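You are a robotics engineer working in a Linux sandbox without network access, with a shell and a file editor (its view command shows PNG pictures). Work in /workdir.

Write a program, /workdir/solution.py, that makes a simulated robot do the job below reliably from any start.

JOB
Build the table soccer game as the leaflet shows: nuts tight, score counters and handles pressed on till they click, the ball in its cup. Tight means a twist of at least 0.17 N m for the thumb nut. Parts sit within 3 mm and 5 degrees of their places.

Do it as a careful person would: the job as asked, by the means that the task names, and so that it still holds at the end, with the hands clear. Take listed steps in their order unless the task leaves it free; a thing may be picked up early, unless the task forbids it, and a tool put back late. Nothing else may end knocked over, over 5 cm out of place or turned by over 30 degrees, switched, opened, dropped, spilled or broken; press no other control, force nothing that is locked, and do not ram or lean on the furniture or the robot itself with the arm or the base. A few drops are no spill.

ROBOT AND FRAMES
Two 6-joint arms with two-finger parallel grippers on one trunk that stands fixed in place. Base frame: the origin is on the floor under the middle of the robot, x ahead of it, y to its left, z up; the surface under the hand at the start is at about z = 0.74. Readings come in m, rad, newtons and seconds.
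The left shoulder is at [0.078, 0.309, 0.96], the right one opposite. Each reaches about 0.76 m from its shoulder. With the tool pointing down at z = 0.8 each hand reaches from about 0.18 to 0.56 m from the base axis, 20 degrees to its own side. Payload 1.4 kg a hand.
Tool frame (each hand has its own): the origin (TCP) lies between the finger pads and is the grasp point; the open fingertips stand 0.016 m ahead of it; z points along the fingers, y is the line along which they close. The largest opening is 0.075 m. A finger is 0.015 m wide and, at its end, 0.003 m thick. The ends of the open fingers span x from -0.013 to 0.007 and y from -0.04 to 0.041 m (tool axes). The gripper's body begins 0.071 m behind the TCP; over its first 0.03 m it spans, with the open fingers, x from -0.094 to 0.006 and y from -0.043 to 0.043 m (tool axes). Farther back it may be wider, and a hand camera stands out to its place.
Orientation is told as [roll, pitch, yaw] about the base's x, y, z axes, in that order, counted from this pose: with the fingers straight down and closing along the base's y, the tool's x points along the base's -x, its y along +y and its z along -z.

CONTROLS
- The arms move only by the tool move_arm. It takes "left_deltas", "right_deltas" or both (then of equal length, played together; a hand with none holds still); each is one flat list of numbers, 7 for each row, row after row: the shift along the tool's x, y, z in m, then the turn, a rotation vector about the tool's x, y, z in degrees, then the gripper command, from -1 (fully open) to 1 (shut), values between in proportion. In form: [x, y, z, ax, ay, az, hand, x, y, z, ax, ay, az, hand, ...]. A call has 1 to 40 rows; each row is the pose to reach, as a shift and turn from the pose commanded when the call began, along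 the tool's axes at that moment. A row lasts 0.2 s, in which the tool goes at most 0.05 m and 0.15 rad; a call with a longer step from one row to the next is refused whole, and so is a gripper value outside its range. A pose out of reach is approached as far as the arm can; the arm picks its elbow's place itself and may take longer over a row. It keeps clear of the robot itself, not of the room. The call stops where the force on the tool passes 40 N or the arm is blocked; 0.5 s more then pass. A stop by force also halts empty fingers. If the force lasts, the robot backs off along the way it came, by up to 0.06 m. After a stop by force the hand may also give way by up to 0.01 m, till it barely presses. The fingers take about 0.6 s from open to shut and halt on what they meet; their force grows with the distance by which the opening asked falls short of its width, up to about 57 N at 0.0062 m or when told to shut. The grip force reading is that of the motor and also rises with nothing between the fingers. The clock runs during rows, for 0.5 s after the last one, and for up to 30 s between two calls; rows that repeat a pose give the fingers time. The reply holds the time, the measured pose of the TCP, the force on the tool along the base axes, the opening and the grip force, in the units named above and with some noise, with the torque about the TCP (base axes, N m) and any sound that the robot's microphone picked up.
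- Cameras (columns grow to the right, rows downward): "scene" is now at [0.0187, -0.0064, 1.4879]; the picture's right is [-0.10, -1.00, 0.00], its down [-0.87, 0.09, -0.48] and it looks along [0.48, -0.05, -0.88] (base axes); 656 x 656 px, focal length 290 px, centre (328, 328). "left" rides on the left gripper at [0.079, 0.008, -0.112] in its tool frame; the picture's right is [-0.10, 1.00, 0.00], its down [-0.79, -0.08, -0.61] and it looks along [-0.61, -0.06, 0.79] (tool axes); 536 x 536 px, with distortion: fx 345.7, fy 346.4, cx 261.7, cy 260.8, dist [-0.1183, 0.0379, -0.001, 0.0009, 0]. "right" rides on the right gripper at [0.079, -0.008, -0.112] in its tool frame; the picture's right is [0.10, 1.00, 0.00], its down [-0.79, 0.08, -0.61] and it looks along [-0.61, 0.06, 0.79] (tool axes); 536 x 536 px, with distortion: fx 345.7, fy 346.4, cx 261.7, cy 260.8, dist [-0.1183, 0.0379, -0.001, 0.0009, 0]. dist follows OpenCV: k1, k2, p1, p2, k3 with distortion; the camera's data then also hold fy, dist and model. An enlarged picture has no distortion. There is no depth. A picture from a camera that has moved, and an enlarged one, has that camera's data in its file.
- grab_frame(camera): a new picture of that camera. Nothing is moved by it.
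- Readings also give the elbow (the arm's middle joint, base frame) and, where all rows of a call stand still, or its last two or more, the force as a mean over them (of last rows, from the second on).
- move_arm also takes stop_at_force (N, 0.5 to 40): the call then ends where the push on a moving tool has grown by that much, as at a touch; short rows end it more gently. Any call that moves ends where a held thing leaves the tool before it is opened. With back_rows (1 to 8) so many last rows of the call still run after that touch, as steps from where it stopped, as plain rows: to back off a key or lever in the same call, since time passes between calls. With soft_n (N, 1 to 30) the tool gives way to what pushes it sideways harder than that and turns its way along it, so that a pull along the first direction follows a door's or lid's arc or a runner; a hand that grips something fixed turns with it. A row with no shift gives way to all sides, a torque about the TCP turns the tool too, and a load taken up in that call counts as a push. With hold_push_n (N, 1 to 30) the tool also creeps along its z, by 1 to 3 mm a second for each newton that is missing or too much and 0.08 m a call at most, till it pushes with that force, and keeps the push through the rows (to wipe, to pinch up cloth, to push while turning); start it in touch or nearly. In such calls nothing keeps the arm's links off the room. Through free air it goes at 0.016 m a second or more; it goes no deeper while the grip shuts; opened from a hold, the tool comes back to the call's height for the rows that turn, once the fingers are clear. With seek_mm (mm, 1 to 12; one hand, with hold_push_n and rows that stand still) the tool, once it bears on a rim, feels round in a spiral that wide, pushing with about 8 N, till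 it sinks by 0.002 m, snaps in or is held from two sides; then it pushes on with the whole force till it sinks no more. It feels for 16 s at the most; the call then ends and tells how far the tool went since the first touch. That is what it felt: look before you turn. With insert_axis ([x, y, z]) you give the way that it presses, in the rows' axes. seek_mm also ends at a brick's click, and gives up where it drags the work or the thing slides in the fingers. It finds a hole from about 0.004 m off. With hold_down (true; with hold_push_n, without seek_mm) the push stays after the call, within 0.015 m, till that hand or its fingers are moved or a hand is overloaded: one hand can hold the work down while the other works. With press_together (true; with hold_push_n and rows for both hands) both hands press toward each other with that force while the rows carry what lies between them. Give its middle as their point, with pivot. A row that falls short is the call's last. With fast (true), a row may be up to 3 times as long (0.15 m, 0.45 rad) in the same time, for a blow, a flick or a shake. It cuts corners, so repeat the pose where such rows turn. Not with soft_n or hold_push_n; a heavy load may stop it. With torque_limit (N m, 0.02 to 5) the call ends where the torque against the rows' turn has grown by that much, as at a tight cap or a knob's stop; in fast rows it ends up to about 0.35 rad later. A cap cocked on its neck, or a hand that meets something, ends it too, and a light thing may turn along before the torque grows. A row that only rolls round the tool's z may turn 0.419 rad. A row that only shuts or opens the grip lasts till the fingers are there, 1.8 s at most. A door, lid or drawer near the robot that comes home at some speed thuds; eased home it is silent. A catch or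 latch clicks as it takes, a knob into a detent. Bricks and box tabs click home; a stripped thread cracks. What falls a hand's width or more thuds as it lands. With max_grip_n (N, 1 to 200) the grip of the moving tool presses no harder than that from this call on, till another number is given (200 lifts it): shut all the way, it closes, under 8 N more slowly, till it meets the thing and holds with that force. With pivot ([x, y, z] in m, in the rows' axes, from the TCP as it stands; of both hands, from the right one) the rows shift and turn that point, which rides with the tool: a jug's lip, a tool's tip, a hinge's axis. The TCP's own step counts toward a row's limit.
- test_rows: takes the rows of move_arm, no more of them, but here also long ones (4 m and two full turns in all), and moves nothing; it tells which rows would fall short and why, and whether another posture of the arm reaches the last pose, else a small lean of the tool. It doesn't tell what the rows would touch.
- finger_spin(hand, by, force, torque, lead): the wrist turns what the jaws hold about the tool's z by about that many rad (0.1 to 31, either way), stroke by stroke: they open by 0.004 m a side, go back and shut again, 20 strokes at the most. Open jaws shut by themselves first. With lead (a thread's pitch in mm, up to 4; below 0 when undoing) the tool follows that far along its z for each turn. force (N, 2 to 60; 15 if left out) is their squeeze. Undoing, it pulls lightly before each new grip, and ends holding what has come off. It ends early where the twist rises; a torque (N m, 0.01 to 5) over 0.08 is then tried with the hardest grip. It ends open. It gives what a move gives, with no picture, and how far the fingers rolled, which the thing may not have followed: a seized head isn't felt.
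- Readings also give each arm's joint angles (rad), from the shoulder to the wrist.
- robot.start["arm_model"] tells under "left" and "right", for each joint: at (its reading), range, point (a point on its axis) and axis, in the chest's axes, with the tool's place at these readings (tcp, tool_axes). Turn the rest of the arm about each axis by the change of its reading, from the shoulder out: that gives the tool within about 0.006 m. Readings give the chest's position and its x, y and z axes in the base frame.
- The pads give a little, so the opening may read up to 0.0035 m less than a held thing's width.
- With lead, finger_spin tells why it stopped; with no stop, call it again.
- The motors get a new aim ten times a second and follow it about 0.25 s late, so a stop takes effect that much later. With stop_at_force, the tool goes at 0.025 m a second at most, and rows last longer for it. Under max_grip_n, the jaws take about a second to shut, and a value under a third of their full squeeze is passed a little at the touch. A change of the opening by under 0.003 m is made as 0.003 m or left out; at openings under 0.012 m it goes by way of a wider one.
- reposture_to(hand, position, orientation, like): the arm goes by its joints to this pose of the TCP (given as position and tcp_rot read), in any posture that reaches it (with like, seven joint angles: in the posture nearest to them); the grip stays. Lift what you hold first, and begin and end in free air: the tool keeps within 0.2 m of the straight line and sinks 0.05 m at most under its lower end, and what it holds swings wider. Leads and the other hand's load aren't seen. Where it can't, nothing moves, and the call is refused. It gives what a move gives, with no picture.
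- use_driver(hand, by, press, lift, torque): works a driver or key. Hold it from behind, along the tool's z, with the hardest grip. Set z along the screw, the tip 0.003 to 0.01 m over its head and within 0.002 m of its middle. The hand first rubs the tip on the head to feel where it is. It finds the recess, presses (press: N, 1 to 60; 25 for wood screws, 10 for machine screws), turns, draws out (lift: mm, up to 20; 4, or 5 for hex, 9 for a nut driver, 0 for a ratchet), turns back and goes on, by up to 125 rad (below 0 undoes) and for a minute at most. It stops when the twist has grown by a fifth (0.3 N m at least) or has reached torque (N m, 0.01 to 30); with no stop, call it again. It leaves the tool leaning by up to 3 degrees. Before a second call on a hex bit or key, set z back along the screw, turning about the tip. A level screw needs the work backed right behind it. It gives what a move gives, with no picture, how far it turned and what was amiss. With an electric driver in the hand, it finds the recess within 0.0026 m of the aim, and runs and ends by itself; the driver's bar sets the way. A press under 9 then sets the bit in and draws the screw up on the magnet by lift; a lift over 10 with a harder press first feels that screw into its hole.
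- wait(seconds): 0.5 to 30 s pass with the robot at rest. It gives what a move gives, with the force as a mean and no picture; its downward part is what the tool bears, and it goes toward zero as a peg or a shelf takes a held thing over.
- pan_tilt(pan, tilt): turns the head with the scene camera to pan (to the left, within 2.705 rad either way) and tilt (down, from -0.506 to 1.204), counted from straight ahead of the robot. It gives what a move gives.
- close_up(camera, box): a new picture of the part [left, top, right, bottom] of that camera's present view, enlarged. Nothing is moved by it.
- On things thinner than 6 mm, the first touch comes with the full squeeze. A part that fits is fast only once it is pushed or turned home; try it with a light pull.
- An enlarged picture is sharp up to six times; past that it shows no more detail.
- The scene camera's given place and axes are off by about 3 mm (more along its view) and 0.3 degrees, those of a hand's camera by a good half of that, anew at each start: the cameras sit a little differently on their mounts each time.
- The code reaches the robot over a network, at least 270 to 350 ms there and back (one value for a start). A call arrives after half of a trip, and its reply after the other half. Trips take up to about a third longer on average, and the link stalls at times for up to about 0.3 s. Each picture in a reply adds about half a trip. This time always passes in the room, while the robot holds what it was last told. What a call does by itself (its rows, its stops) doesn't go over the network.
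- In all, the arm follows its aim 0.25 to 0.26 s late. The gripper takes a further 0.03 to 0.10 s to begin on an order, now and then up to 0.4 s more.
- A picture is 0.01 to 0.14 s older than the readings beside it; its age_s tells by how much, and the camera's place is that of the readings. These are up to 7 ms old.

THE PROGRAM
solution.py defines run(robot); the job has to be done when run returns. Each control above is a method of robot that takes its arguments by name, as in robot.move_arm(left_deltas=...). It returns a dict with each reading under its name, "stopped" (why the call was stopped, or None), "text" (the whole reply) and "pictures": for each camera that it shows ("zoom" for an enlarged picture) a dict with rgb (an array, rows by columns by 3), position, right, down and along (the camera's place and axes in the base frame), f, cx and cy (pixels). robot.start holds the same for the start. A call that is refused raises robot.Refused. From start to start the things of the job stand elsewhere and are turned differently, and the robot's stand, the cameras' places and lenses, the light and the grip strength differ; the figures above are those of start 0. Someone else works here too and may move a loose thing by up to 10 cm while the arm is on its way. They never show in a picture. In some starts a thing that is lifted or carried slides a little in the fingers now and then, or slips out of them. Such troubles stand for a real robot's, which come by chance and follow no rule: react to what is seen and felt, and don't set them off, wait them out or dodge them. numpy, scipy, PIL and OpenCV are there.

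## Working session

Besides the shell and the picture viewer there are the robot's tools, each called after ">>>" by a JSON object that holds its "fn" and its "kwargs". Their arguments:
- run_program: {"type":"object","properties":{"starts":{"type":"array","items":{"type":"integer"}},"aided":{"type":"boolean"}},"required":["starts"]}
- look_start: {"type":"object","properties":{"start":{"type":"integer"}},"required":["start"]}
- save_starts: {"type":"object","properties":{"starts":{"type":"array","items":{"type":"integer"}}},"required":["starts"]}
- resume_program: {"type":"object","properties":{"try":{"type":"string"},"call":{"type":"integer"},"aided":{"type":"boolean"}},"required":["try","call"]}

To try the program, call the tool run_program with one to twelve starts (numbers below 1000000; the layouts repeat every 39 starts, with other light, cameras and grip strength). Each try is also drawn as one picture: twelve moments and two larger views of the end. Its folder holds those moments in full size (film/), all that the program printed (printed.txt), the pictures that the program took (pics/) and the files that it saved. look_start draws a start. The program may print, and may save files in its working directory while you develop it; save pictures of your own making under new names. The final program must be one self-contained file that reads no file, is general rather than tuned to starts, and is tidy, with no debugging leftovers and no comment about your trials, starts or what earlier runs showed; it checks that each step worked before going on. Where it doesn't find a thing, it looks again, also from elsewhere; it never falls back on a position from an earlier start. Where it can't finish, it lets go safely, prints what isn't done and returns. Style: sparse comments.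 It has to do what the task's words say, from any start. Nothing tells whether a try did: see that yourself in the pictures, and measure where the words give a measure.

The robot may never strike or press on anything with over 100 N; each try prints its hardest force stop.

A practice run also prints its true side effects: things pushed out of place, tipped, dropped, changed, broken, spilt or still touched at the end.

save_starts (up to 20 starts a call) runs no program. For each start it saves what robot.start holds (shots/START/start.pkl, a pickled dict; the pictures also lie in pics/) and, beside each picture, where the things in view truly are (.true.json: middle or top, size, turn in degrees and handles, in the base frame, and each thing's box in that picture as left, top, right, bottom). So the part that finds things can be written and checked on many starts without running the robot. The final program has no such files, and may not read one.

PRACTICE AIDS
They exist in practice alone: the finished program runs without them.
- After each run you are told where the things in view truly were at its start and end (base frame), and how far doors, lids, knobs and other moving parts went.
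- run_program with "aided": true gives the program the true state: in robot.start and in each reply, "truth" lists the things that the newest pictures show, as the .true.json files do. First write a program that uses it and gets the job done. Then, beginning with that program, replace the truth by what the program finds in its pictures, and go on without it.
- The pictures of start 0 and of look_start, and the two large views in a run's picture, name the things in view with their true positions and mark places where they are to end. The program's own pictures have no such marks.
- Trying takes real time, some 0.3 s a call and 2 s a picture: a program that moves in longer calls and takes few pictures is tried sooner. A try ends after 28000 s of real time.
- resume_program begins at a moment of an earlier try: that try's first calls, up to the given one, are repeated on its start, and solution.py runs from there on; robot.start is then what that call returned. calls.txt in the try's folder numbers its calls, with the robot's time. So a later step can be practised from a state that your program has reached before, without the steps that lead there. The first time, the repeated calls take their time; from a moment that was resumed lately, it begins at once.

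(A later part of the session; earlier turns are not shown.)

```bash
cd /workdir && cat src/a_base.py src/a_kin.py src/b_solid.py src/c_parts.py src/c_tints.py src/c_types.py
```

```text
"""Builds the table soccer game with two arms, guided by the hand cameras."""
import functools
import itertools

import cv2
import numpy as np
from scipy.spatial.transform import Rotation

MM = 1e-3
TABLE = 0.74
X, Y, Z = np.eye(3)
DOWN = np.diag([-1.0, 1.0, -1.0])
norm = np.linalg.norm
rad = np.radians


# ---------------------------------------------------------------- frames

def turn(w):
    return cv2.Rodrigues(np.asarray(w, float))[0]


def rotvec(R):
    return Rotation.from_matrix(R).as_rotvec()


def frame(p=(0, 0, 0), R=None):
    T = np.eye(4)
    T[:3, 3] = p
    if R is not None:
        T[:3, :3] = R
    return T


def flat(x, y, yaw, z=TABLE):
    return frame((x, y, z), turn(Z * yaw))


def inv(T):
    return frame(-T[:3, :3].T @ T[:3, 3], T[:3, :3].T)


def put(T, P):
    return np.asarray(P, float) @ T[:3, :3].T + T[:3, 3]


def shifted(T, d):
    return frame(T[:3, 3] + d, T[:3, :3])


def nudge(T, v):
    return T @ frame(v[:3], turn(v[3:]))


def gap(A, B):
    """The shift and turn, in A's axes, that lead from A to B."""
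    D = inv(A) @ B
    return np.r_[D[:3, 3], rotvec(D[:3, :3])]


def yaw_of(T):
    return np.arctan2(T[1, 0], T[0, 0])


def wrap(a):
    return (a + np.pi) % (2 * np.pi) - np.pi


def unit(v):
    return v / np.maximum(norm(v, axis=-1, keepdims=True), 1e-12)


# ---------------------------------------------------------------- arm geometry

BASE = {"left": np.array([0.06, 0.3, 0.96]), "right": np.array([0.06, -0.3, 0.96])}
SHOULDER, UPPER, FORE, BEND, WRIST = 0.02, 0.264, 0.2522, 0.24, 0.0738
HAND = np.array([0.0443, 0.0, 0.1664])
LOW = np.array([-2.5, -1.53, BEND, -1.535, -1.535, -2.059])
HIGH = np.array([2.5, 2.05, 3.05, 1.535, 1.535, 2.059])


def joints(side, T):
    """Joint angles for tool poses; the elbow's falls below its limit where they are out of reach."""
    R = T[..., :3, :3]
    d = T[..., :3, 3] - R @ HAND - BASE[side]
    a = np.arctan2(d[..., 1], d[..., 0])
    ca, sa = np.cos(a)[..., None], np.sin(a)[..., None]
    R = R @ DOWN
    m0, m1, m2 = ca * R[..., 0, :] + sa * R[..., 1, :], ca * R[..., 1, :] - sa * R[..., 0, :], R[..., 2, :]
    pitch = np.arctan2(m0[..., 2], m2[..., 2])
    r = np.hypot(d[..., 0], d[..., 1]) - SHOULDER + WRIST * np.sin(pitch)
    z = d[..., 2] + WRIST * np.cos(pitch)
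    k = (r * r + z * z - UPPER ** 2 - FORE ** 2) / (2 * UPPER * FORE)
    e = np.arccos(np.clip(k, -1, 1))
    lift = np.arctan2(r, z) - np.arctan2(FORE * np.sin(e), UPPER + FORE * np.cos(e))
    return np.stack([a, lift, e + BEND - np.maximum(k - 1, 0), np.pi + pitch - lift - e - BEND,
                     -np.arcsin(np.clip(m1[..., 2], -1, 1)), np.arctan2(m1[..., 0], m1[..., 1])], -1)


def links(side, q):
    """The joints' axes and places, and the tool's pose."""
    A = turn(Z * q[0])
    out, across = A[:, 0], A[:, 1]
    shoulder = BASE[side] + SHOULDER * out
    elbow = shoulder + UPPER * (np.sin(q[1]) * out + np.cos(q[1]) * Z)
    fore = q[1] + q[2] - BEND
    wrist = elbow + FORE * (np.sin(fore) * out + np.cos(fore) * Z)
    P = A @ turn(Y * (q[1] + q[2] + q[3] - np.pi))
    centre = wrist - WRIST * P[:, 2]
    R = P @ turn(X * q[4]) @ turn(Z * q[5]) @ DOWN
    axes = np.array([Z, across, across, across, P[:, 0], -R[:, 2]])
    return axes, np.array([BASE[side], shoulder, elbow, wrist, centre, centre]), frame(centre + R @ HAND, R)


def weight_torques(axes, at, T):
    masses = [(1, 1.2, (at[1] + at[2]) / 2), (2, 1.0, (at[2] + at[3]) / 2), (3, 0.8, (at[3] + at[4]) / 2),
              (5, 0.8, put(T, (-0.04, 0, -0.11)))]
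    return sum(np.sum(np.cross(p - at, -9.8 * m * Z) * axes, 1) * (np.arange(6) <= i) for i, m, p in masses)


# ---------------------------------------------------------------- solid models (dimensions in mm)

def box(x0, x1, y0, y1, z0, z1):
    return np.array([[(x0, y0, z), (x1, y0, z), (x1, y1, z), (x0, y1, z)] for z in (z0, z1)], float)


def lathe(profile, at=(0, 0, 0), axis=2, sides=16):
    """A convex body of revolution from (height, radius) pairs."""
    a = (np.arange(sides) + 0.5) * 2 * np.pi / sides
    rings = np.array([np.c_[r * np.cos(a), r * np.sin(a), np.full(sides, h)] for h, r in profile])
    return np.roll(rings, axis - 2, axis=2) + at


def circle(r, at=(0, 0, 0), axis=2, sides=24):
    ring = lathe([(0, r)], at, axis, sides)[0]
    return list(zip(ring, np.roll(ring, -1, 0)))


def outline(*corners):
    return list(zip(corners[:-1], corners[1:]))


class Body:
    """Convex solids, with sample points on their edges and on marks drawn on them."""

    def __init__(self, solids, marks=(), stripes=(), step=4.0):
        self.solids = [np.asarray(s, float) * MM for s in solids]
        planes, self.first, edges = [], [], []
        for s in self.solids:
            mid, nxt = s.mean((0, 1)), np.roll(s, -1, 1)
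            side = unit(np.cross(nxt[1:] - s[:-1], s[1:] - nxt[:-1]))
            side *= np.sign(np.sum(side * (s[:-1] + nxt[1:] - 2 * mid), -1))[..., None]
            caps = [unit(np.cross(r[1] - r[0], r[2] - r[0])) for r in (s[0], s[-1])]
            caps = [n * np.sign(n @ (r[0] - mid)) for n, r in zip(caps, (s[0], s[-1]))]
            normals = np.r_[side.reshape(-1, 3), caps]
            self.first.append(sum(map(len, planes)))
            planes.append(np.c_[normals, -(s.reshape(-1, 3) @ normals.T).max(0)])
            bands = [np.tile(caps[0], (s.shape[1], 1)), *side, np.tile(caps[1], (s.shape[1], 1))]
            for i, ring in enumerate(s):
                edges += zip(ring, nxt[i], bands[i], bands[i + 1], itertools.repeat(0))
                if i:
                    edges += zip(s[i - 1], ring, bands[i], np.roll(bands[i], 1, 0), itertools.repeat(0))
        self.planes = np.concatenate(planes)
        for kind, lines in ((1, marks), (2, stripes)):
            edges += [(np.array(a) * MM, np.array(b) * MM, Z, Z, kind) for a, b in lines]
        rows = []
        for a, b, n1, n2, kind in edges:
            n = int(norm(b - a) / (step * MM) + 0.613) or 1
            rows += [np.r_[a + (b - a) * (i + 0.5) / n, unit(b - a), n1, n2, kind, norm(b - a) / n]
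                     for i in range(n)]
        rows = np.array(rows)
        p, n1, n2 = rows[:, :3], rows[:, 6:9], rows[:, 9:12]
        covered = self.inside(p + (n1 - n2) * 2e-4) != self.inside(p + (n2 - n1) * 2e-4)
        buried = self.inside(p + (n1 + n2) * 2e-4)
        square = np.abs(np.sum(n1 * n2, 1)) < 0.1
        rows = rows[(rows[:, 12] > 0) | ~(buried | (covered & square))]
        self.p, self.dir, self.n1, self.n2 = (rows[:, i:i + 3] for i in (0, 3, 6, 9))
        self.kind, self.length = rows[:, 12].astype(int), rows[:, 13]
        self.sharp = np.sum(self.n1 * self.n2, 1) < 0.3
        self.corners = np.concatenate([s.reshape(-1, 3) for s in self.solids])
        self.low, self.high = self.corners.min(0), self.corners.max(0)

    def distance(self, P):
        """A lower bound of each point's distance from the body; negative inside."""
        s = P @ self.planes[:, :3].T + self.planes[:, 3]
        return np.maximum.reduceat(s, self.first, 1).min(1)

    def inside(self, P):
        return self.distance(P) < 0

    def hides(self, P, eye, grow):
        sp = (P @ self.planes[:, :3].T + (self.planes[:, 3] - grow)).astype(np.float32)
        se = (self.planes[:, :3] @ eye + self.planes[:, 3] - grow).astype(np.float32)
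        t = sp / (sp - se + 1e-12)
        enter = np.where(sp > 0, np.where(se > 0, 2, t), 0)
        leave = np.where((se > 0) & (sp <= 0), t, 1)
        return (np.maximum.reduceat(enter, self.first, 1) < np.minimum.reduceat(leave, self.first, 1)).any(1)

    def seen(self, eye):
        """The samples that form a visible edge from this eye point, and which of them are outlines."""
        v = eye - self.p
        f1, f2 = np.sum(v * self.n1, 1) > 0, np.sum(v * self.n2, 1) > 0
        i = np.flatnonzero((f1 != f2) | (self.sharp & f1) | (self.kind > 0))
        i = i[~self.hides(self.p[i], eye, -0.15 * MM)]
        return i, (f1 != f2)[i]


@functools.lru_cache(None)
def hand_at(width, camera=True):
    """Fingers, gripper body and camera in the tool's frame, at this opening."""
    solids = [box(-96, 6, -45, 45, -100, -62), box(-78, -10, -34, 34, -240, -100)]
    solids += [box(-10, 98, -24, 24, -134, -98)] * camera
    for s in (1, -1):
        def ring(z, x0, x1, thick):
            inner, outer = s * width / 2, s * (width / 2 + thick)
            return [(x0, inner, z), (x1, inner, z), (x1, outer, z), (x0, outer, z)]
        solids += [[ring(16, -12, 2, 3), ring(-25, -52, 4, 16)],
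                   [ring(-25, -52, 4, 16), ring(-48, -96, 5, 26), ring(-71, -96, 6, 26)]]
    return Body(solids, step=10)


def sphere(r, at, sides=16):
    return lathe([(r * np.sin(a), r * np.cos(a)) for a in np.linspace(-1.35, 1.35, sides // 2)], at, sides=sides)


def slotted_wall(span, slots, bottom, top):
    cuts = [-span] + [x + e * 3.8 for x in slots for e in (-1, 1)] + [span]
    return [box(-span, span, 83, 95, 0, bottom)] + [box(a, b, 83, 95, bottom, top) for a, b in zip(cuts[::2], cuts[1::2])]


def mirrored(solids, *axes):
    for axis in axes:
        solids = solids + [np.asarray(s) * (1 - 2 * np.eye(3)[axis]) for s in solids]
    return solids


FEET = 4
SLOTS = (-100, -34, 34, 100)
CUP = (-163.8, -68)
MEN = {2: (-28, 28), 3: (-46, 0, 46)}


def case_body():
    z = 10.2
    solids = [box(-150, 150, -83, 83, 0, 10), lathe([(28, 12.8), (35.7, 12.8)], (*CUP, 0))]
    solids += mirrored(slotted_wall(150, SLOTS, 47, 54), 1)
    solids += mirrored([box(150, 172.5, -40, 40, 0, 10), box(172.5, 175.5, -40, 40, 0, 17.5)], 0)
    solids += mirrored([box(138, 150, 31, 83, 0, 54), lathe([(54, 3), (76.5, 3), (78, 2)], (132, 89, 0), sides=12),
                        lathe([(54, 2.3), (62, 1.5)], (144, 42, 0), sides=12)], 0, 1)
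    marks = circle(7.9, (*CUP, 35.7))
    stripes = outline((132, 76.7, z), (-132, 76.7, z), (-132, -76.7, z), (132, -76.7, z), (132, 76.7, z))
    stripes += [((0, -76.7, z), (0, 76.7, z))] + circle(24.4, (0, 0, z), sides=48)
    for s in (1, -1):
        stripes += outline((s * 132, 39.5, z), (s * 99.9, 39.5, z), (s * 99.9, -39.5, z), (s * 132, -39.5, z))
        marks += [((s * 138, -83, z), (s * 138, 83, z)), ((-138, s * 83, z), (138, s * 83, z))]
    feet = box(-100, 100, -60, 60, 0, FEET)
    return Body([s + Z * FEET for s in solids] + [feet], marks + Z * FEET, stripes + Z * FEET)


def goal_body():
    solids = [box(12, 15, -27.2, 27.2, 0, 40), box(-15, 12, -27.2, 27.2, 37, 40), box(-15, -12, -27.2, 27.2, 30, 37)]
    solids += mirrored([box(-15, 15, 27.2, 30, 0, 40), box(-2, 1.2, 30, 36, 0, 40)], 1)
    net = outline(*[(x, y, 40.2) for x, y in ((-9.6, 22.8), (9.6, 22.8), (9.6, -22.8), (-9.6, -22.8), (-9.6, 22.8))])
    return Body([s - [0, 0, 20] for s in solids], np.array(net) - [0, 0, 20], step=3)


def rod_solids(men):
    """The coloured solids and the others; the bare end points along y."""
    painted = [lathe([(-122, 4), (-113, 4)], axis=1, sides=12)]
    plain = [lathe([(-113, 3), (149.5, 3)], axis=1, sides=12)] + mirrored([lathe([(63, 6), (69, 6)], axis=1, sides=12)], 1)
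    for y in MEN[men]:
        painted += [box(-4.9, 4.9, y - 7.3, y + 7.3, -11.7, 6.9), sphere(5, (0, y, 13), 10),
                    box(-3.7, 3.7, y - 5.6, y + 5.6, -35.6, -30)]
        plain += [box(-3.8, 3.8, y - 5.5, y + 5.5, -30, -11.7)]
    return painted, plain


def counter_solids():
    painted = [box(-6.9, 6.9, -49.9, 49.9, 0, 9.8)] + mirrored([box(-4.7, 4.7, 31.3, 35.4, 9.8, 24)], 1)
    beads = [lathe([(-3, 4.6), (-1.5, 5.9), (1.5, 5.9), (3, 4.6)], (0, 7.5 * i, 17.5), 1, 10) for i in range(-2, 3)]
    return painted + beads[::2], beads[1::2]
# ---------------------------------------------------------------- colours, each from 0 to 1

WOOD = np.float32([170, 141, 109])


def above(x, level, soft):
    return np.clip((x - level) / soft + 0.5, 0, 1)


def below(x, level, soft):
    return above(level, x, soft)


def ratios(c):
    r, g, b = np.moveaxis(np.float32(c) + 6, -1, 0)
    return np.log(r / g), np.log(g / b), np.maximum(np.maximum(r, g), b) - 6


def green(c):
    rg, gb, light = ratios(c)
    return below(rg, -0.2, 0.1) * above(gb, 0.1, 0.1) * above(light, 35, 10)


def red(c):
    rg, gb, light = ratios(c)
    return above(rg, 0.65, 0.2) * above(rg - 2 * gb, 0.2, 0.2) * above(light, 55, 20)


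def blue(c):
    rg, gb, light = ratios(c)
    return below(rg + gb, -0.4, 0.2) * below(gb, -0.2, 0.1) * above(light, 45, 20)


def dark(c):
    rg, gb, light = ratios(c)
    grey = below(np.abs(rg + gb), 0.3, 0.15) * below(np.abs(rg), 0.2, 0.1)
    return np.maximum(grey * below(light, 120, 30), below(light, 40, 16) * below(np.abs(rg), 0.3, 0.1))


def white(c):
    rg, gb, light = ratios(c)
    return above(light, 115, 40) * below(np.abs(rg + gb), 0.26, 0.12) * below(np.abs(rg), 0.17, 0.08)


def brown(c):
    rg, gb, light = ratios(c)
    return above(rg - gb, 0.03, 0.07) * above(rg, 0.18, 0.08) * below(rg, 0.7, 0.2) * below(light, 148, 24)


def orange(c):
    rg, gb, light = ratios(c)
    return above(gb, 0.65, 0.25) * above(rg, 0.2, 0.1) * above(light, 120, 40)


def wood(c):
    rg, gb, light = ratios(c)
    hue = below(np.abs(rg - 0.17), 0.2, 0.05) * below(np.abs(gb - 0.24), 0.23, 0.05) * above(gb - rg, -0.06, 0.04)
    return hue * above(light, 85, 20)


def bare(raw, levelled):
    (rg, gb, light), (raw_rg, raw_gb, raw_light) = ratios(levelled), ratios(raw)
    return (np.abs(rg - 0.2) < 0.1) & (np.abs(gb - 0.28) < 0.15) & (light > 115) & (raw_rg + raw_gb > 0.23) & (raw_light > 90)




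# ---------------------------------------------------------------- kinds of things

CELL, CORNER, GRID = 0.0025, np.array([0.1, -0.7]), (300, 570)
CELLS = np.stack(np.meshgrid(*map(np.arange, GRID), indexing="ij"), -1) * CELL + CORNER
GROUND = np.dstack([CELLS, np.full(GRID, TABLE)])
HALF = {axis: turn(np.pi * v) for axis, v in zip("xyz", (X, Y, Z))}


TILTS = (-45, -35, -25, -15, -7, 0, 7, 15, 22, 28, 33)


def grasps(point, across, width, bite=4.0, cost=0.0, down=-Z, tilts=TILTS):
    """Tool poses in a body's frame that pinch it at a point, leaning away from the camera by each tilt."""
    found = []
    for y, tilt in itertools.product((across, -across), rad(tilts)):
        R = np.transpose([np.cross(y, down), y, down]) @ turn(Y * tilt)
        tip = np.array([-5 - 7 * np.clip(tilt / 0.5, -1, 1), 0, 16])
        sink = bite - (7 - abs(tip[0] + 5)) * abs(np.sin(tilt))
        found.append((frame((np.array(point) + down * sink - R @ tip) * MM, R), width * MM, cost))
    return found


def all_round(width, bite):
    return [g for a in range(0, 180, 15) for g in grasps((0, 0, 0), turn(Z * rad(a))[:, 0], width, bite)]


class Kind:
    """A body, its coloured patches, the ways it can lie and be gripped, and the turns that leave it the same."""

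    def __init__(self, name, body, patches, rests=((0, 0, 0),), twins=(), yaws=24, grips=(), squeeze=30, poises=((0, 0, 0),)):
        self.name, self.body, self.yaws, self.squeeze = name, body, yaws, squeeze
        self.patches = [(tint, body.solids if solids is None else [s * MM for s in solids]) for tint, solids in patches]
        self.tint = self.patches[0][0] if patches[0][1] is None else None
        mixes = [np.random.default_rng(0).dirichlet(np.full(s.size // 3, 6 / s.size), 200 // len(self.patches[0][1]))
                 @ s.reshape(-1, 3) for s in self.patches[0][1]]
        self.dots = np.concatenate(mixes)
        self.twins = [np.eye(4)] + [frame(R=R) for R in twins]
        self.rests, self.poises = ([frame(Z * -(body.corners @ turn(rad(w))[2]).min(), turn(rad(w))) for w in turns]
                                   for turns in (rests, poises))
        self.radius = norm(body.corners, axis=1).max()
        grips = [g for g in grips if hand_at(round(g[1] / MM) + 1).distance(put(inv(g[0]), body.p)).min() > 0]
        self.grasps, self.widths, self.costs = (np.array([g[i] for g in grips]) for i in range(3))

    def settled(self, T):
        """The nearest pose in which it lies on the table."""
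        rest = max((rest @ S for rest in self.rests for S in self.twins), key=lambda rest: rest[2, :3] @ T[2, :3])
        R = T[:3, :3] @ rest[:3, :3].T
        return flat(*T[:2, 3], np.arctan2(R[1, 0] - R[0, 1], R[0, 0] + R[1, 1])) @ rest

    def headings(self, rest):
        up = self.rests[rest][2, :3]
        repeats = sum(np.allclose(S[:3, :3] @ up, up) for S in self.twins)
        return np.arange(max(self.yaws // repeats, 1)) * 2 * np.pi / self.yaws

    @functools.lru_cache(600)
    def stencils(self, rest, yaw):
        """For each colour: its height, and weights that favour it on the body and not beside it."""
        T, half, result = flat(0, 0, yaw, 0) @ self.rests[rest], int(self.radius / CELL) + 5, []
        for tint, solids in self.patches:
            mask, solids = np.zeros((2 * half + 1,) * 2, np.uint8), [put(T, s.reshape(-1, 3)) for s in solids]
            for s in solids:
                cv2.fillConvexPoly(mask, cv2.convexHull(np.int32((s[:, 1::-1] / CELL + half) * 8)), 1, shift=3)
            band = cv2.dilate(mask, np.ones((7, 7))) - cv2.dilate(mask, np.ones((3, 3)))
            level = 0.75 * np.median([s[:, 2].max() for s in solids]) + 0.25 * min(s[:, 2].min() for s in solids)
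            result.append((tint, round(level / 0.005) * 0.005, np.float32(mask / mask.sum() - 0.8 * band / band.sum()) / len(self.patches)))
        return result


def rod_kind(team, men):
    painted, plain = rod_solids(men)
    grips = [g for y in MEN[men] for g in grasps((0, y, 0), X, 10, 4, abs(y - 10) / 100)] + grasps((0, 120, 0), X, 6, 4, 1.2)
    return Kind(f"{team.__name__} {'attack' if men == 3 else 'defense'} rod", Body(painted + plain),
                [(team, painted)], [(0, 86, 0), (0, -86, 0)], yaws=60, grips=grips)


def counter_kind(team):
    painted, plain = counter_solids()
    grips = grasps((0, 0, 6), X, 13.8, 3.5)
    grips += [g for y in (-33, 0, 33) for g in grasps((0, y, 11.8), Z, 23.7, 4, abs(y) / 100, X)]
    for T, width, cost in grasps((0, 0, 0), Y, 70.8, 0, 1.5, X, (-45, -38, -30, 30, 38, 45)):
        tips = put(T, np.array([(-12, 0, 16), (2, 0, 16)]) * MM)
        if T[2, 2] < 0:
            grips.append((shifted(T, [4 * MM - tips[:, 0].max(), 0, 12.5 * MM - tips[:, 2].min()]), width, cost))
    body = Body(painted + plain, [e for y in (42, -42) for z in (-0.1, 9.9) for e in circle(3.1, (0, y, z))], step=3)
    return Kind(f"{team.__name__} score counter", body, [(team, painted)], [(0, 90, 0), (0, 0, 0)], [HALF["z"]], 48, grips, 50,
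                [(0, lean, 0) for lean in (0, 90, 12, 20, 27)])


def rack_kinds():
    walls = mirrored(slotted_wall(90, RACKED, 42, 49), 1) + mirrored([box(31, 40, -83, 83, 0, 7)], 0)
    rods = [[[s + [x, 0, 45] for s in group] for group in rod_solids(men)] for x, men in zip(RACKED, (3, 2, 2, 3))]
    full = Body(walls + [s for rod in rods for group in rod for s in group], step=5)
    patches = [(blue, rods[0][0] + rods[1][0]), (red, rods[2][0] + rods[3][0])]
    return Kind("rack", Body(walls), patches), Kind("rack", full, patches, yaws=60)


RACKED = (-67.5, -22.5, 22.5, 67.5)
SPUN = [turn(Z * rad(a)) for a in range(15, 360, 15)]
RACK, FULL_RACK = rack_kinds()
CASE = Kind("case", case_body(), [(green, [box(-138, 138, -83, 83, 13, 14)]), (red, [box(-132, -100, -39, 39, 13, 14)]),
                                  (blue, [box(100, 132, -39, 39, 13, 14)])], yaws=60, squeeze=57,
            grips=[g for x in (-67, 0, 67) for y in (-89, 89) for g in grasps((x, y, 34), Y, 15, 8, abs(x) / 200)])
GOAL = Kind("goal", goal_body(), [(white, None)], [(0, 0, 0), (0, 90, 0), (0, -90, 0), (180, 0, 0)],
            grips=grasps((0, 0, 12), X, 30, 6), squeeze=20)
RODS = [rod_kind(blue, 3), rod_kind(blue, 2), rod_kind(red, 2), rod_kind(red, 3)]
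RAIL = Kind("side rail", Body([box(-150, 150, -9, 9, -6, 6)],
                              [e for x in (132, -132) for z in (6.05, -6.05) for e in circle(3.7, (x, 0, z))]),
            [(brown, None)], [(0, 0, 0), (90, 0, 0)], HALF.values(), 90, squeeze=57,
            grips=[g for x in (-105, -70, -35, 0, 35, 70, 105) for g in grasps((x, 0, 0), Y, 18, 4, (x / 100) ** 2)])
NUT = Kind("thumb nut", Body([lathe([(-6, 11.6), (-5, 12.3), (4.5, 12.3), (6, 11)], sides=24)],
                             circle(3.35, (0, 0, 6.05)) + circle(3.35, (0, 0, -6.05)), step=2),
           [(dark, None)], twins=SPUN, yaws=1, grips=all_round(24.6, 3.5))
RING = Kind("ring", Body([lathe([(-5, 16.5), (5, 16.5)], sides=24)], circle(8, (0, 0, 5.05)), step=2), [(dark, None)], yaws=1)
HANDLE = Kind("handle", Body([lathe([(-31, 8.6), (-27.7, 10.84), (27.7, 10.84), (31, 8.6)], axis=1, sides=8)],
                             circle(3.1, (0, -31.05, 0), 1), step=2),
              [(dark, None)], squeeze=57, grips=grasps((0, 0, 0), X, 20, 7) + grasps((0, 0, 0), Y, 62, 7, 0.6))
COUNTERS = [counter_kind(red), counter_kind(blue)]
BALL = Kind("ball", Body([sphere(11.1, (0, 0, 0), 24)], step=2), [(orange, None)], twins=SPUN, yaws=1,
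            grips=all_round(22, 5), squeeze=15)
LOOSE = {GOAL: 2, RAIL: 2, HANDLE: 4, NUT: 4, RING: 1, BALL: 1, COUNTERS[0]: 1, COUNTERS[1]: 1}
```

```bash
cd /workdir && cat src/e_arm.py src/f_calib.py src/g_find.py
```

```text
# ---------------------------------------------------------------- moving an arm

STIFFNESS = np.array([80.0, 80.0, 80.0, 10.0, 10.0, 10.0])
FRICTION = rad([[0.28, 0.6, 0.55, 0.3, 0.3, 0.3], [-0.28, -0.9, -0.6, -0.4, -0.3, -0.3]])
SAG = rad([0, 0.05, 0.05, 0.38, 0.38, 0.38])
USUAL = np.r_[np.zeros(13), rad(-0.85), -0.002, -0.002]
RUN_UP = rad([0.7, 1.0, 1.0, 1.0, 1.0, 1.0])
OPEN = 0.075
PAD = np.array([-0.005, 0, 0.012])
HULL = np.array([(x * MM, s * y * MM, z * MM, 1) for x, y, z in ((-5, 43, 16), (4, 55, -25), (-52, 55, -25), (5, 60, -50),
                                                                 (-100, 55, -50), (-90, 35, -130), (95, 20, -105)) for s in (1, -1)])
LIMB = Body([box(-45, 300, -50, 50, -50, 80)], step=100)


def drive(aims, **options):
    """Plays joint commands on one or both arms. False if the move was cut short."""
    for i in range(0, len(next(iter(aims.values()))), 40):
        rows = {arm.side + "_deltas": arm.rows(path[i:i + 40]) for arm, path in aims.items()}
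        reply = next(iter(aims)).robot.move_arm(**rows, **options)
        short = "out of reach" in reply["text"]
        for arm, path in aims.items():
            arm.read(reply)
            arm.aim = path[i:i + 40][-1]
            if reply["stopped"] or short:
                arm.aim, arm.exact = arm.q, False
        if reply["stopped"] or short:
            return False
    return True


def camera_pose(picture):
    u, _, v = np.linalg.svd(np.array([picture["right"], picture["down"], picture["along"]]).T)
    return frame(picture["position"], u @ v)


def roomy(side, T):
    """Whether the hand and its camera keep away from the plate and the column that carry the arm."""
    P = T[..., :3, :] @ HULL.T
    plate = P[..., 0, :] + 3 * np.maximum(P[..., 2, :] - 0.88, 0)
    return (plate.min(-1) > 0.184) & (norm(P[..., :2, -2:].mean(-1) - BASE[side][:2], axis=-1) > 0.105)


class Arm:
    """One arm. Poses are true ones; q holds joint readings, and aim the joint angles last commanded.

    errors: six joint offsets, the camera's shift and turn, the base's tilt and height, the wrist's offset.
    """

    def __init__(self, robot, side):
        self.robot, self.side = robot, side
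        self.errors = USUAL
        self.friction = FRICTION.copy()
        self.opening, self.shade, self.clicks = OPEN, WOOD, 0
        self.lens = robot.start["pictures"][side]
        self.read(robot.start)
        self.aim, self.exact = self.q, False
        self.mount = inv(links(side, self.q)[2]) @ camera_pose(self.lens)

    def read(self, reply):
        R = Rotation.from_euler("xyz", reply[self.side + "_tcp_rot"]).as_matrix() @ DOWN
        self.q = joints(self.side, frame(reply[self.side + "_position"], R))
        self.width = reply[self.side + "_grip_width"]
        self.reply = reply
        self.clicks += any(sound in str(reply.get("heard")) for sound in ("snap", "click"))

    def bend(self, q):
        return self.errors[:6] + SAG * weight_torques(*links(self.side, q))

    @property
    def footing(self):
        return frame(BASE[self.side] + Z * self.errors[14], turn([*self.errors[12:14], 0])) @ frame(-BASE[self.side])

    def pose_at(self, q):
        axes, _, T = links(self.side, q + self.bend(q))
        return self.footing @ shifted(T, axes[4] * self.errors[15])

    def reading_for(self, T):
        T = inv(self.footing) @ T
        axes = links(self.side, joints(self.side, T))[0]
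        q = joints(self.side, shifted(T, -axes[4] * self.errors[15]))
        return q - self.bend(q - self.errors[:6])

    def slack(self, T):
        """How far the nearest joint stays from its limit, in rad."""
        q = joints(self.side, inv(self.footing) @ T)
        straight = q[..., 2] - BEND - max(self.errors[2], 0)
        q = q - self.errors[:6]
        room = np.minimum(q - LOW, HIGH - q)
        room[..., 2] = np.minimum(0.4 * (straight - 0.28), HIGH[2] - q[..., 2])
        return room.min(-1)

    @property
    def pose(self):
        return self.pose_at(self.q)

    @property
    def eye(self):
        return nudge(self.mount, self.errors[6:12])

    @property
    def hand(self):
        return hand_at(round(self.width / MM))

    def paced(self, path, pace=1.0):
        """Rows along a joint path that start and end gently."""
        path = [q for a, b in zip(path, path[1:]) for q in np.linspace(a, b, int(np.abs(b - a).max() / 0.2) + 1, False)] + [path[-1]]
        poses = [links(self.side, q)[2] for q in path]
        steps = np.array([gap(a, b) for a, b in zip(poses, poses[1:])])
        cost = np.max([norm(steps[:, :3], axis=1) / 0.04, norm(steps[:, 3:], axis=1) / 0.115,
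                       np.abs(np.diff(path, axis=0)).max(1) / 0.16], 0)
        s = np.r_[0, np.cumsum(cost / pace + 1e-9)]
        for n in itertools.count(2):
            speed = np.minimum(1, np.minimum(np.arange(1, n + 1) * 0.45, (np.arange(n, 0, -1) - 0.55) * 0.4))
            if speed.sum() >= s[-1]:
                at = np.cumsum(speed) * s[-1] / speed.sum()
                return list(np.array([np.interp(at, s, joint) for joint in np.transpose(path)]).T)

    def line(self, A, B, pace=1.0):
        step = np.r_[B[:3, 3] - A[:3, 3], rotvec(A[:3, :3].T @ B[:3, :3])]
        n = 2 + int(norm(step[:3]) / 0.02 + norm(step[3:]) / 0.1)
        return self.paced([self.reading_for(frame(A[:3, 3] + t * step[:3], A[:3, :3] @ turn(t * step[3:])))
                           for t in np.linspace(0, 1, n)], pace)

    def leading(self, path):
        """Commands that run ahead of a path by what friction holds each joint back."""
        last, ahead, aims = self.q, np.clip(self.aim - self.q, *self.friction[::-1] * 1.3), []
        for q in path:
            moving = np.abs(q - last) > rad(0.04)
            ahead = np.where(moving, np.where(q > last, *self.friction), ahead)
            last = np.where(moving, q, last)
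            aims.append(last + ahead)
        return aims

    def rows(self, aims):
        start = links(self.side, self.aim)[2]
        steps = np.array([gap(start, links(self.side, q)[2]) for q in aims])
        grip = np.full(len(aims), np.clip(1 - 2 * self.opening / OPEN, -1, 1))
        return np.c_[steps[:, :3], np.degrees(steps[:, 3:]), grip].ravel().tolist()

    def send(self, aims, **options):
        return drive({self: aims}, **options)

    def anchor(self):
        """Makes the commanded pose known again after a move that was cut short."""
        T = links(self.side, self.q)[2]
        try:
            reply = self.robot.reposture_to(
                hand=self.side, position=T[:3, 3].tolist(), like=self.reply[self.side + "_joint angles"],
                orientation=Rotation.from_matrix(T[:3, :3] @ DOWN).as_euler("xyz").tolist())
        except self.robot.Refused:
            return
        self.aim, self.exact = self.q, True
        self.read(reply)

    def effort(self, q, force):
        """How far the commands must lie beyond a posture for the fingertips to exert this force."""
        axes, at, T = links(self.side, q + self.bend(q))
        return np.sum(np.cross(put(T, PAD) - at, force) * axes, 1) / STIFFNESS

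    def strength(self, T, way):
        """The hardest push along a way whose commands stay within what the arm accepts."""
        q = self.reading_for(T)
        start, effort = links(self.side, q)[2], self.effort(q, way)
        lag = gap(start, links(self.side, q + effort)[2])
        for force in min(0.096 / norm(lag[:3]), 0.38 / norm(lag[3:]), 40) * np.array([1, 0.85, 0.7, 0.5]):
            aim = q + effort * force
            if min((aim - LOW).min(), (HIGH - aim).min(), aim[2] - BEND - 0.1) > 0.02 and roomy(self.side, links(self.side, aim)[2]):
                return force
        return 0.0

    def follow(self, path, rest=1, free=True, **options):
        before = ([self.q] * 3 + path)[-4]
        aims = self.leading(path)
        done = self.send(aims + aims[-1:] * rest, **options)
        if done and free and rest:
            slid = path[-1] - before
            for way, sign in enumerate((1, -1)):
                seen = (sign * slid > rad(0.15)) & (sign * slid < rad(2.5))
                lag = FRICTION[way] + np.clip(self.aim - self.q - FRICTION[way], -rad(0.6), rad(0.6))
                self.friction[way] += 0.3 * seen * (lag - self.friction[way])
        return done

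    def ramp(self, aim, rows=3, **options):
        """Shifts the commands evenly, in at least so many rows."""
        rows = max(rows, int(np.abs(aim - self.aim).max() / 0.04) + 1)
        return self.send(list(np.linspace(self.aim, aim, rows + 1)[1:]), **options)

    def relax(self):
        self.ramp(self.q, 2)

    def glide(self, T, pace=1.0, **options):
        return self.follow(self.line(self.pose, T, pace), **options)

    def peck(self, T, way, depth=0.0, back=0.009):
        """Draws back and comes up to a pose along a line, and on by a depth. Every joint comes from the
        same side each time, so that friction repeats itself."""
        steps = np.r_[np.linspace(-back, -0.002, 6), np.arange(-0.0005, depth, 0.0015), depth]
        path = np.array([self.reading_for(shifted(T, way * s)) for s in steps])
        run = path[5] - path[0]
        extra = np.where(run < -rad(0.1), -1, 1) * np.maximum(RUN_UP - np.abs(run), 0)
        path -= np.outer(np.clip(1 - np.arange(len(path)) / 5, 0, 1) ** 1.3, extra)
        clear = self.pose
        clear = shifted(clear, way * min((T[:3, 3] - clear[:3, 3]) @ way - back, 0))
        lead_in = self.paced([self.q, self.reading_for(clear), path[0]], 0.3)
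        return self.follow(lead_in + list(path), 2, free=False)

    def grip(self, opening, **options):
        self.opening = opening
        return self.send([self.aim], **options)

    def shut(self, **options):
        """Closes the fingers, and waits till they stand still."""
        self.opening = 0
        self.send([(self.aim + self.q) / 2], **options)
        for _ in range(4):
            before = self.width
            self.send([self.aim])
            if before - self.width < MM:
                return

    def holding(self):
        self.shut()
        return self.width > 0.002

    def bear(self, path, force):
        """Commands that follow a path while the fingertips exert a force."""
        return [aim + self.effort(q, force) for aim, q in zip(self.leading(path), path)]

    def lifted(self, T, rise):
        """This pose raised, and drawn toward the shoulder as far as the reach demands."""
        T = shifted(T, Z * rise)
        for _ in range(20):
            q = self.reading_for(T)
            if q[2] - BEND > 0.3 and q[3] < HIGH[3] - 0.02:
                break
            T = shifted(T, unit((BASE[self.side] - put(T, -HAND)) * [1, 1, 0]) * 0.004)
        return T

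    def bulk(self):
        """The bodies that make up this arm where it stands."""
        axes, at, T = links(self.side, self.q + self.bend(self.q))
        limbs = [frame(a, np.transpose([unit(b - a), axes[1], np.cross(unit(b - a), axes[1])]))
                 for a, b in (at[1:3], at[2:4])]
        return [(self.hand, T, 8 * MM)] + [(LIMB, L, 8 * MM) for L in limbs]

    def snap(self, points=None, margin=12):
        """An enlarged picture that takes in these points, or the whole view."""
        lens, size = self.lens, len(self.lens["rgb"])
        middle, half = np.full(2, size / 2), size / 2
        if points is not None:
            q = put(inv(self.pose @ self.eye), points)
            xy = np.clip(q[:, :2] / np.maximum(q[:, 2:], 0.01), -1, 1)
            r2 = np.sum(xy ** 2, 1, keepdims=True)
            uv = xy * (1 + lens["dist"][0] * r2 + lens["dist"][1] * r2 ** 2) * lens["f"] + [lens["cx"], lens["cy"]]
            low, high = np.clip(uv.min(0) - margin, 0, size), np.clip(uv.max(0) + margin, 0, size)
            half = max((high - low).max() / 2, size / 10)
            middle = np.clip((low + high) / 2, half, size - half)
        box = np.clip(np.r_[middle - half, middle + half], 0, size).round().tolist()
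        picture = self.robot.close_up(camera=self.side, box=box)["pictures"]["zoom"]
        self.q = joints(self.side, camera_pose(picture) @ inv(self.mount))
        return picture

    def viewpoints(self, target, distance, slants=(0, 15, 30, 45, 55), yaws=range(-180, 180, 15)):
        """Tool poses from which the camera sees a point clear of the fingers, the handiest first."""
        ray = np.array([-np.sin(rad(18)), 0, np.cos(rad(18))])
        R = np.array([turn(Z * rad(yaw)) @ turn(Y * rad(18 - slant)) @ DOWN for slant in slants for yaw in yaws])
        T = np.tile(np.eye(4), (len(R), 1, 1))
        T[:, :3, :3], T[:, :3, 3] = R, target - R @ (ray * distance + self.mount[:3, 3])
        cost = norm((joints(self.side, T) - self.q) * [1.5, 1, 1, 1, 1, 1], axis=1)
        cost += np.repeat(slants, len(yaws)) / 25
        T = T[np.argsort(cost)]
        return T[(self.slack(T) > 0.08) & roomy(self.side, T)]


# ---------------------------------------------------------------- calibration

PRIOR = np.r_[rad([0.8, 0.9, 1.2, 2.8, 2.8, 2.8]), 0.0015, 0.0015, 0.003, rad([0.2, 0.2, 0.2, 0.35, 0.45]), 0.003, 0.002]
ERRORS = len(PRIOR)
PLAY = rad([0.15, 0.08, 0.08, 0.12, 0.15, 0.15])


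def sensitivity(arm, q, B):
    """How a pose B that is seen from this posture shifts and turns with each of the arm's errors."""
    axes, at, T = links(arm.side, q + arm.bend(q))
    R, eye = B[:3, :3], T @ arm.eye
    E = eye[:3, :3].T

    def turns(about, centres):
        return np.c_[np.cross(about, B[:3, 3] - centres) @ R, about @ R]

    def shifts(along):
        return np.c_[along @ R, np.zeros((len(along), 3))]

    return np.r_[turns(axes, at), shifts(E), turns(E, eye[:3, 3]), turns(np.array([X, Y]), at[0]), shifts([Z, axes[4]])].T


class Calibration:
    """Each arm's joint offsets and camera mount, solved with the places of things that stand flat."""

    def __init__(self, arms):
        self.arms, self.places, self.sightings = list(arms), [], []
        self.spread = np.diag(np.tile(PRIOR, 2) ** 2)

    def landmark(self, T):
        self.places.append(np.array([T[0, 3], T[1, 3], yaw_of(T)]))
        self.spread = np.pad(self.spread, (0, 3))
        return len(self.places) - 1

    def pose(self, mark):
        return flat(*self.places[mark])

    def linear(self, arm, q, B, mark):
        A = np.zeros((6, len(self.spread)))
        k = ERRORS * self.arms.index(arm)
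        A[:, k:k + ERRORS] = sensitivity(arm, q, B)
        if mark is not None:
            m = 2 * ERRORS + 3 * mark
            A[:3, m:m + 2], A[3:, m + 2] = -B[:2, :3].T, -B[2, :3]
        J = A[:, k:k + 6] * PLAY
        return A, J @ J.T + loose(0.15, 0.03)

    def doubt(self, view, B, mark=None):
        """The covariance of the pose at which a thing at B will appear in this view."""
        A, noise = self.linear(view.arm, view.q, B, mark)
        return 2 * (A @ self.spread @ A.T + noise)

    def add(self, view, found, mark):
        self.sightings.append(dict(arm=view.arm, q=view.q, seen=inv(view.pose) @ found.pose,
                                   spread=4 * found.spread, mark=mark))
        for _ in range(4):
            x = np.concatenate([arm.errors for arm in self.arms] + self.places)
            H = np.diag(np.r_[np.tile(PRIOR, 2) ** -2.0, np.full(3 * len(self.places), 1e-2)])
            b = H @ np.r_[np.tile(USUAL, 2) - x[:2 * ERRORS], np.zeros(3 * len(self.places))]
            for s in self.sightings:
                arm = s["arm"]
                if "A" not in s or np.abs(arm.errors - s["errors"]).max() > 0.004:
                    B = arm.pose_at(s["q"]) @ arm.eye @ s["seen"]
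                    A, noise = self.linear(arm, s["q"], B, s["mark"])
                    s.update(A=A, W=np.linalg.inv(noise + s["spread"]), x=x, errors=arm.errors, new="A" not in s,
                             miss=gap(self.pose(s["mark"]), B))
                A, n = s["A"], len(s["x"])
                miss = s["miss"] + A @ (x[:n] - s["x"])
                W = s["W"] / (1 if s.pop("new", False) else 1 + miss @ s["W"] @ miss / 25)
                H[:n, :n] += A.T @ W @ A
                b[:n] -= A.T @ W @ miss
            self.spread = np.linalg.inv(H)
            step = self.spread @ b
            x = x + step
            self.arms[0].errors, self.arms[1].errors, places = np.split(x, [ERRORS, 2 * ERRORS])
            self.places = list(places.reshape(-1, 3))
            if np.abs(step).max() < 2e-4:
                break
# ---------------------------------------------------------------- finding things by colour

class Chart:
    """The table from above: what some views agree on, apart from what known things cover in them."""

    def __init__(self, views, known=()):
        self.views, self.known = views, known
        self.free = [view.open & ~view.shadow(known) for view in views]
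        self.layers = {}

    def layer(self, tint=None, level=0.0):
        """How much of each cell has this colour at this height; with no colour, how much is bare."""
        if (tint, level) not in self.layers:
            total, seen = np.zeros((2, *GRID), np.float32)
            for view, free in zip(self.views, self.free):
                weight = view.sharpness(GROUND[::5, ::5] + [2 * CELL, 2 * CELL, 0])
                weight = cv2.resize(np.float32(weight), GRID[::-1])
                total += weight * view.from_above((tint(view.image) if tint else view.bare) * free, level)
                seen += weight * view.from_above(free, level)
            self.layers[tint, level] = total / (seen + 0.02)
        return self.layers[tint, level]

    def spot(self, kind, rests=None, least=0.4, count=6):
        """Rough poses, the best first, at which a kind's colours show."""
        found = []
        for rest in range(len(kind.rests)) if rests is None else rests:
            plans = [self.layer(tint, level) for tint, level, _ in kind.stencils(rest, 0.0)]
            at = np.argwhere(sum(plans) > 0.5)
            if len(at) < 12:
                continue
            low, high = np.maximum(at.min(0) - 20, 0), at.max(0) + 20
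            plans = [plan[low[0]:high[0], low[1]:high[1]] for plan in plans]
            yaws = kind.headings(rest)
            scores = np.array([sum(cv2.filter2D(plan, -1, stencil, borderType=cv2.BORDER_CONSTANT)
                                   for plan, (*_, stencil) in zip(plans, kind.stencils(rest, yaw))) for yaw in yaws])
            best = scores.max(0)
            for i, j in np.argwhere((best > least) & (best == cv2.dilate(best, np.ones((13, 13))))):
                pose = flat(*CELLS[low[0] + i, low[1] + j], yaws[scores[:, i, j].argmax()]) @ kind.rests[rest]
                found.append((best[i, j], pose))
        return sorted(found, key=lambda f: -f[0])[:count]

    def clearest(self, kind, T, count=3):
        P = put(T, kind.body.p[::7])
        worth = []
        for view, free in zip(self.views, self.free):
            u, v = np.int32(np.clip(view.pixels(P), -1, view.size)).T + 1
            worth.append(np.mean(np.pad(free, 1)[v, u] * view.sharpness(P)))
        return [i for i in np.argsort(worth)[::-1][:count] if worth[i] > 0.15 * max(worth)]

    def examine(self, kind, T):
        """The fitted pose, and from 0 to 1 how well edges and colour bear it out."""
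        chosen = self.clearest(kind, T)
        found = fit([self.views[i] for i in chosen], kind.body, T, resting(T, 4, 6 * (kind.yaws > 1)), self.known, kind.tint)
        both = either = 1e-6
        for i in chosen:
            view = self.views[i]
            near = view.shadow([(kind.body, found.pose, 5 * MM)]) & self.free[i]
            own, tinted = view.shadow([(kind.body, found.pose, 0)])[near], kind.patches[0][0](view.image[near])
            both, either = both + own @ tinted, either + np.maximum(own, tinted).sum()
        return found, both / either


def find_landmark(view, kind, others=()):
    """The case or the full rack, in a picture whose camera may be some degrees off."""
    best = Fit(None)
    for _, T in Chart([view]).spot(kind, least=0.2, count=3):
        sight = T[:3, :3].T @ (T[:3, 3] - view.pose[:3, 3])
        spread = loose(4, 3.5)
        spread[:3, :3] += np.outer(sight, sight) * 0.04 ** 2
        found = fit([view], kind.body, T, spread, others, rounds=2)
        found = fit([view], kind.body, found.pose, spread / 2, others)
        best = max(best, found, key=lambda f: f.score * (f.count > 100))
        if best.score > 0.65:
            break
    return best
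```

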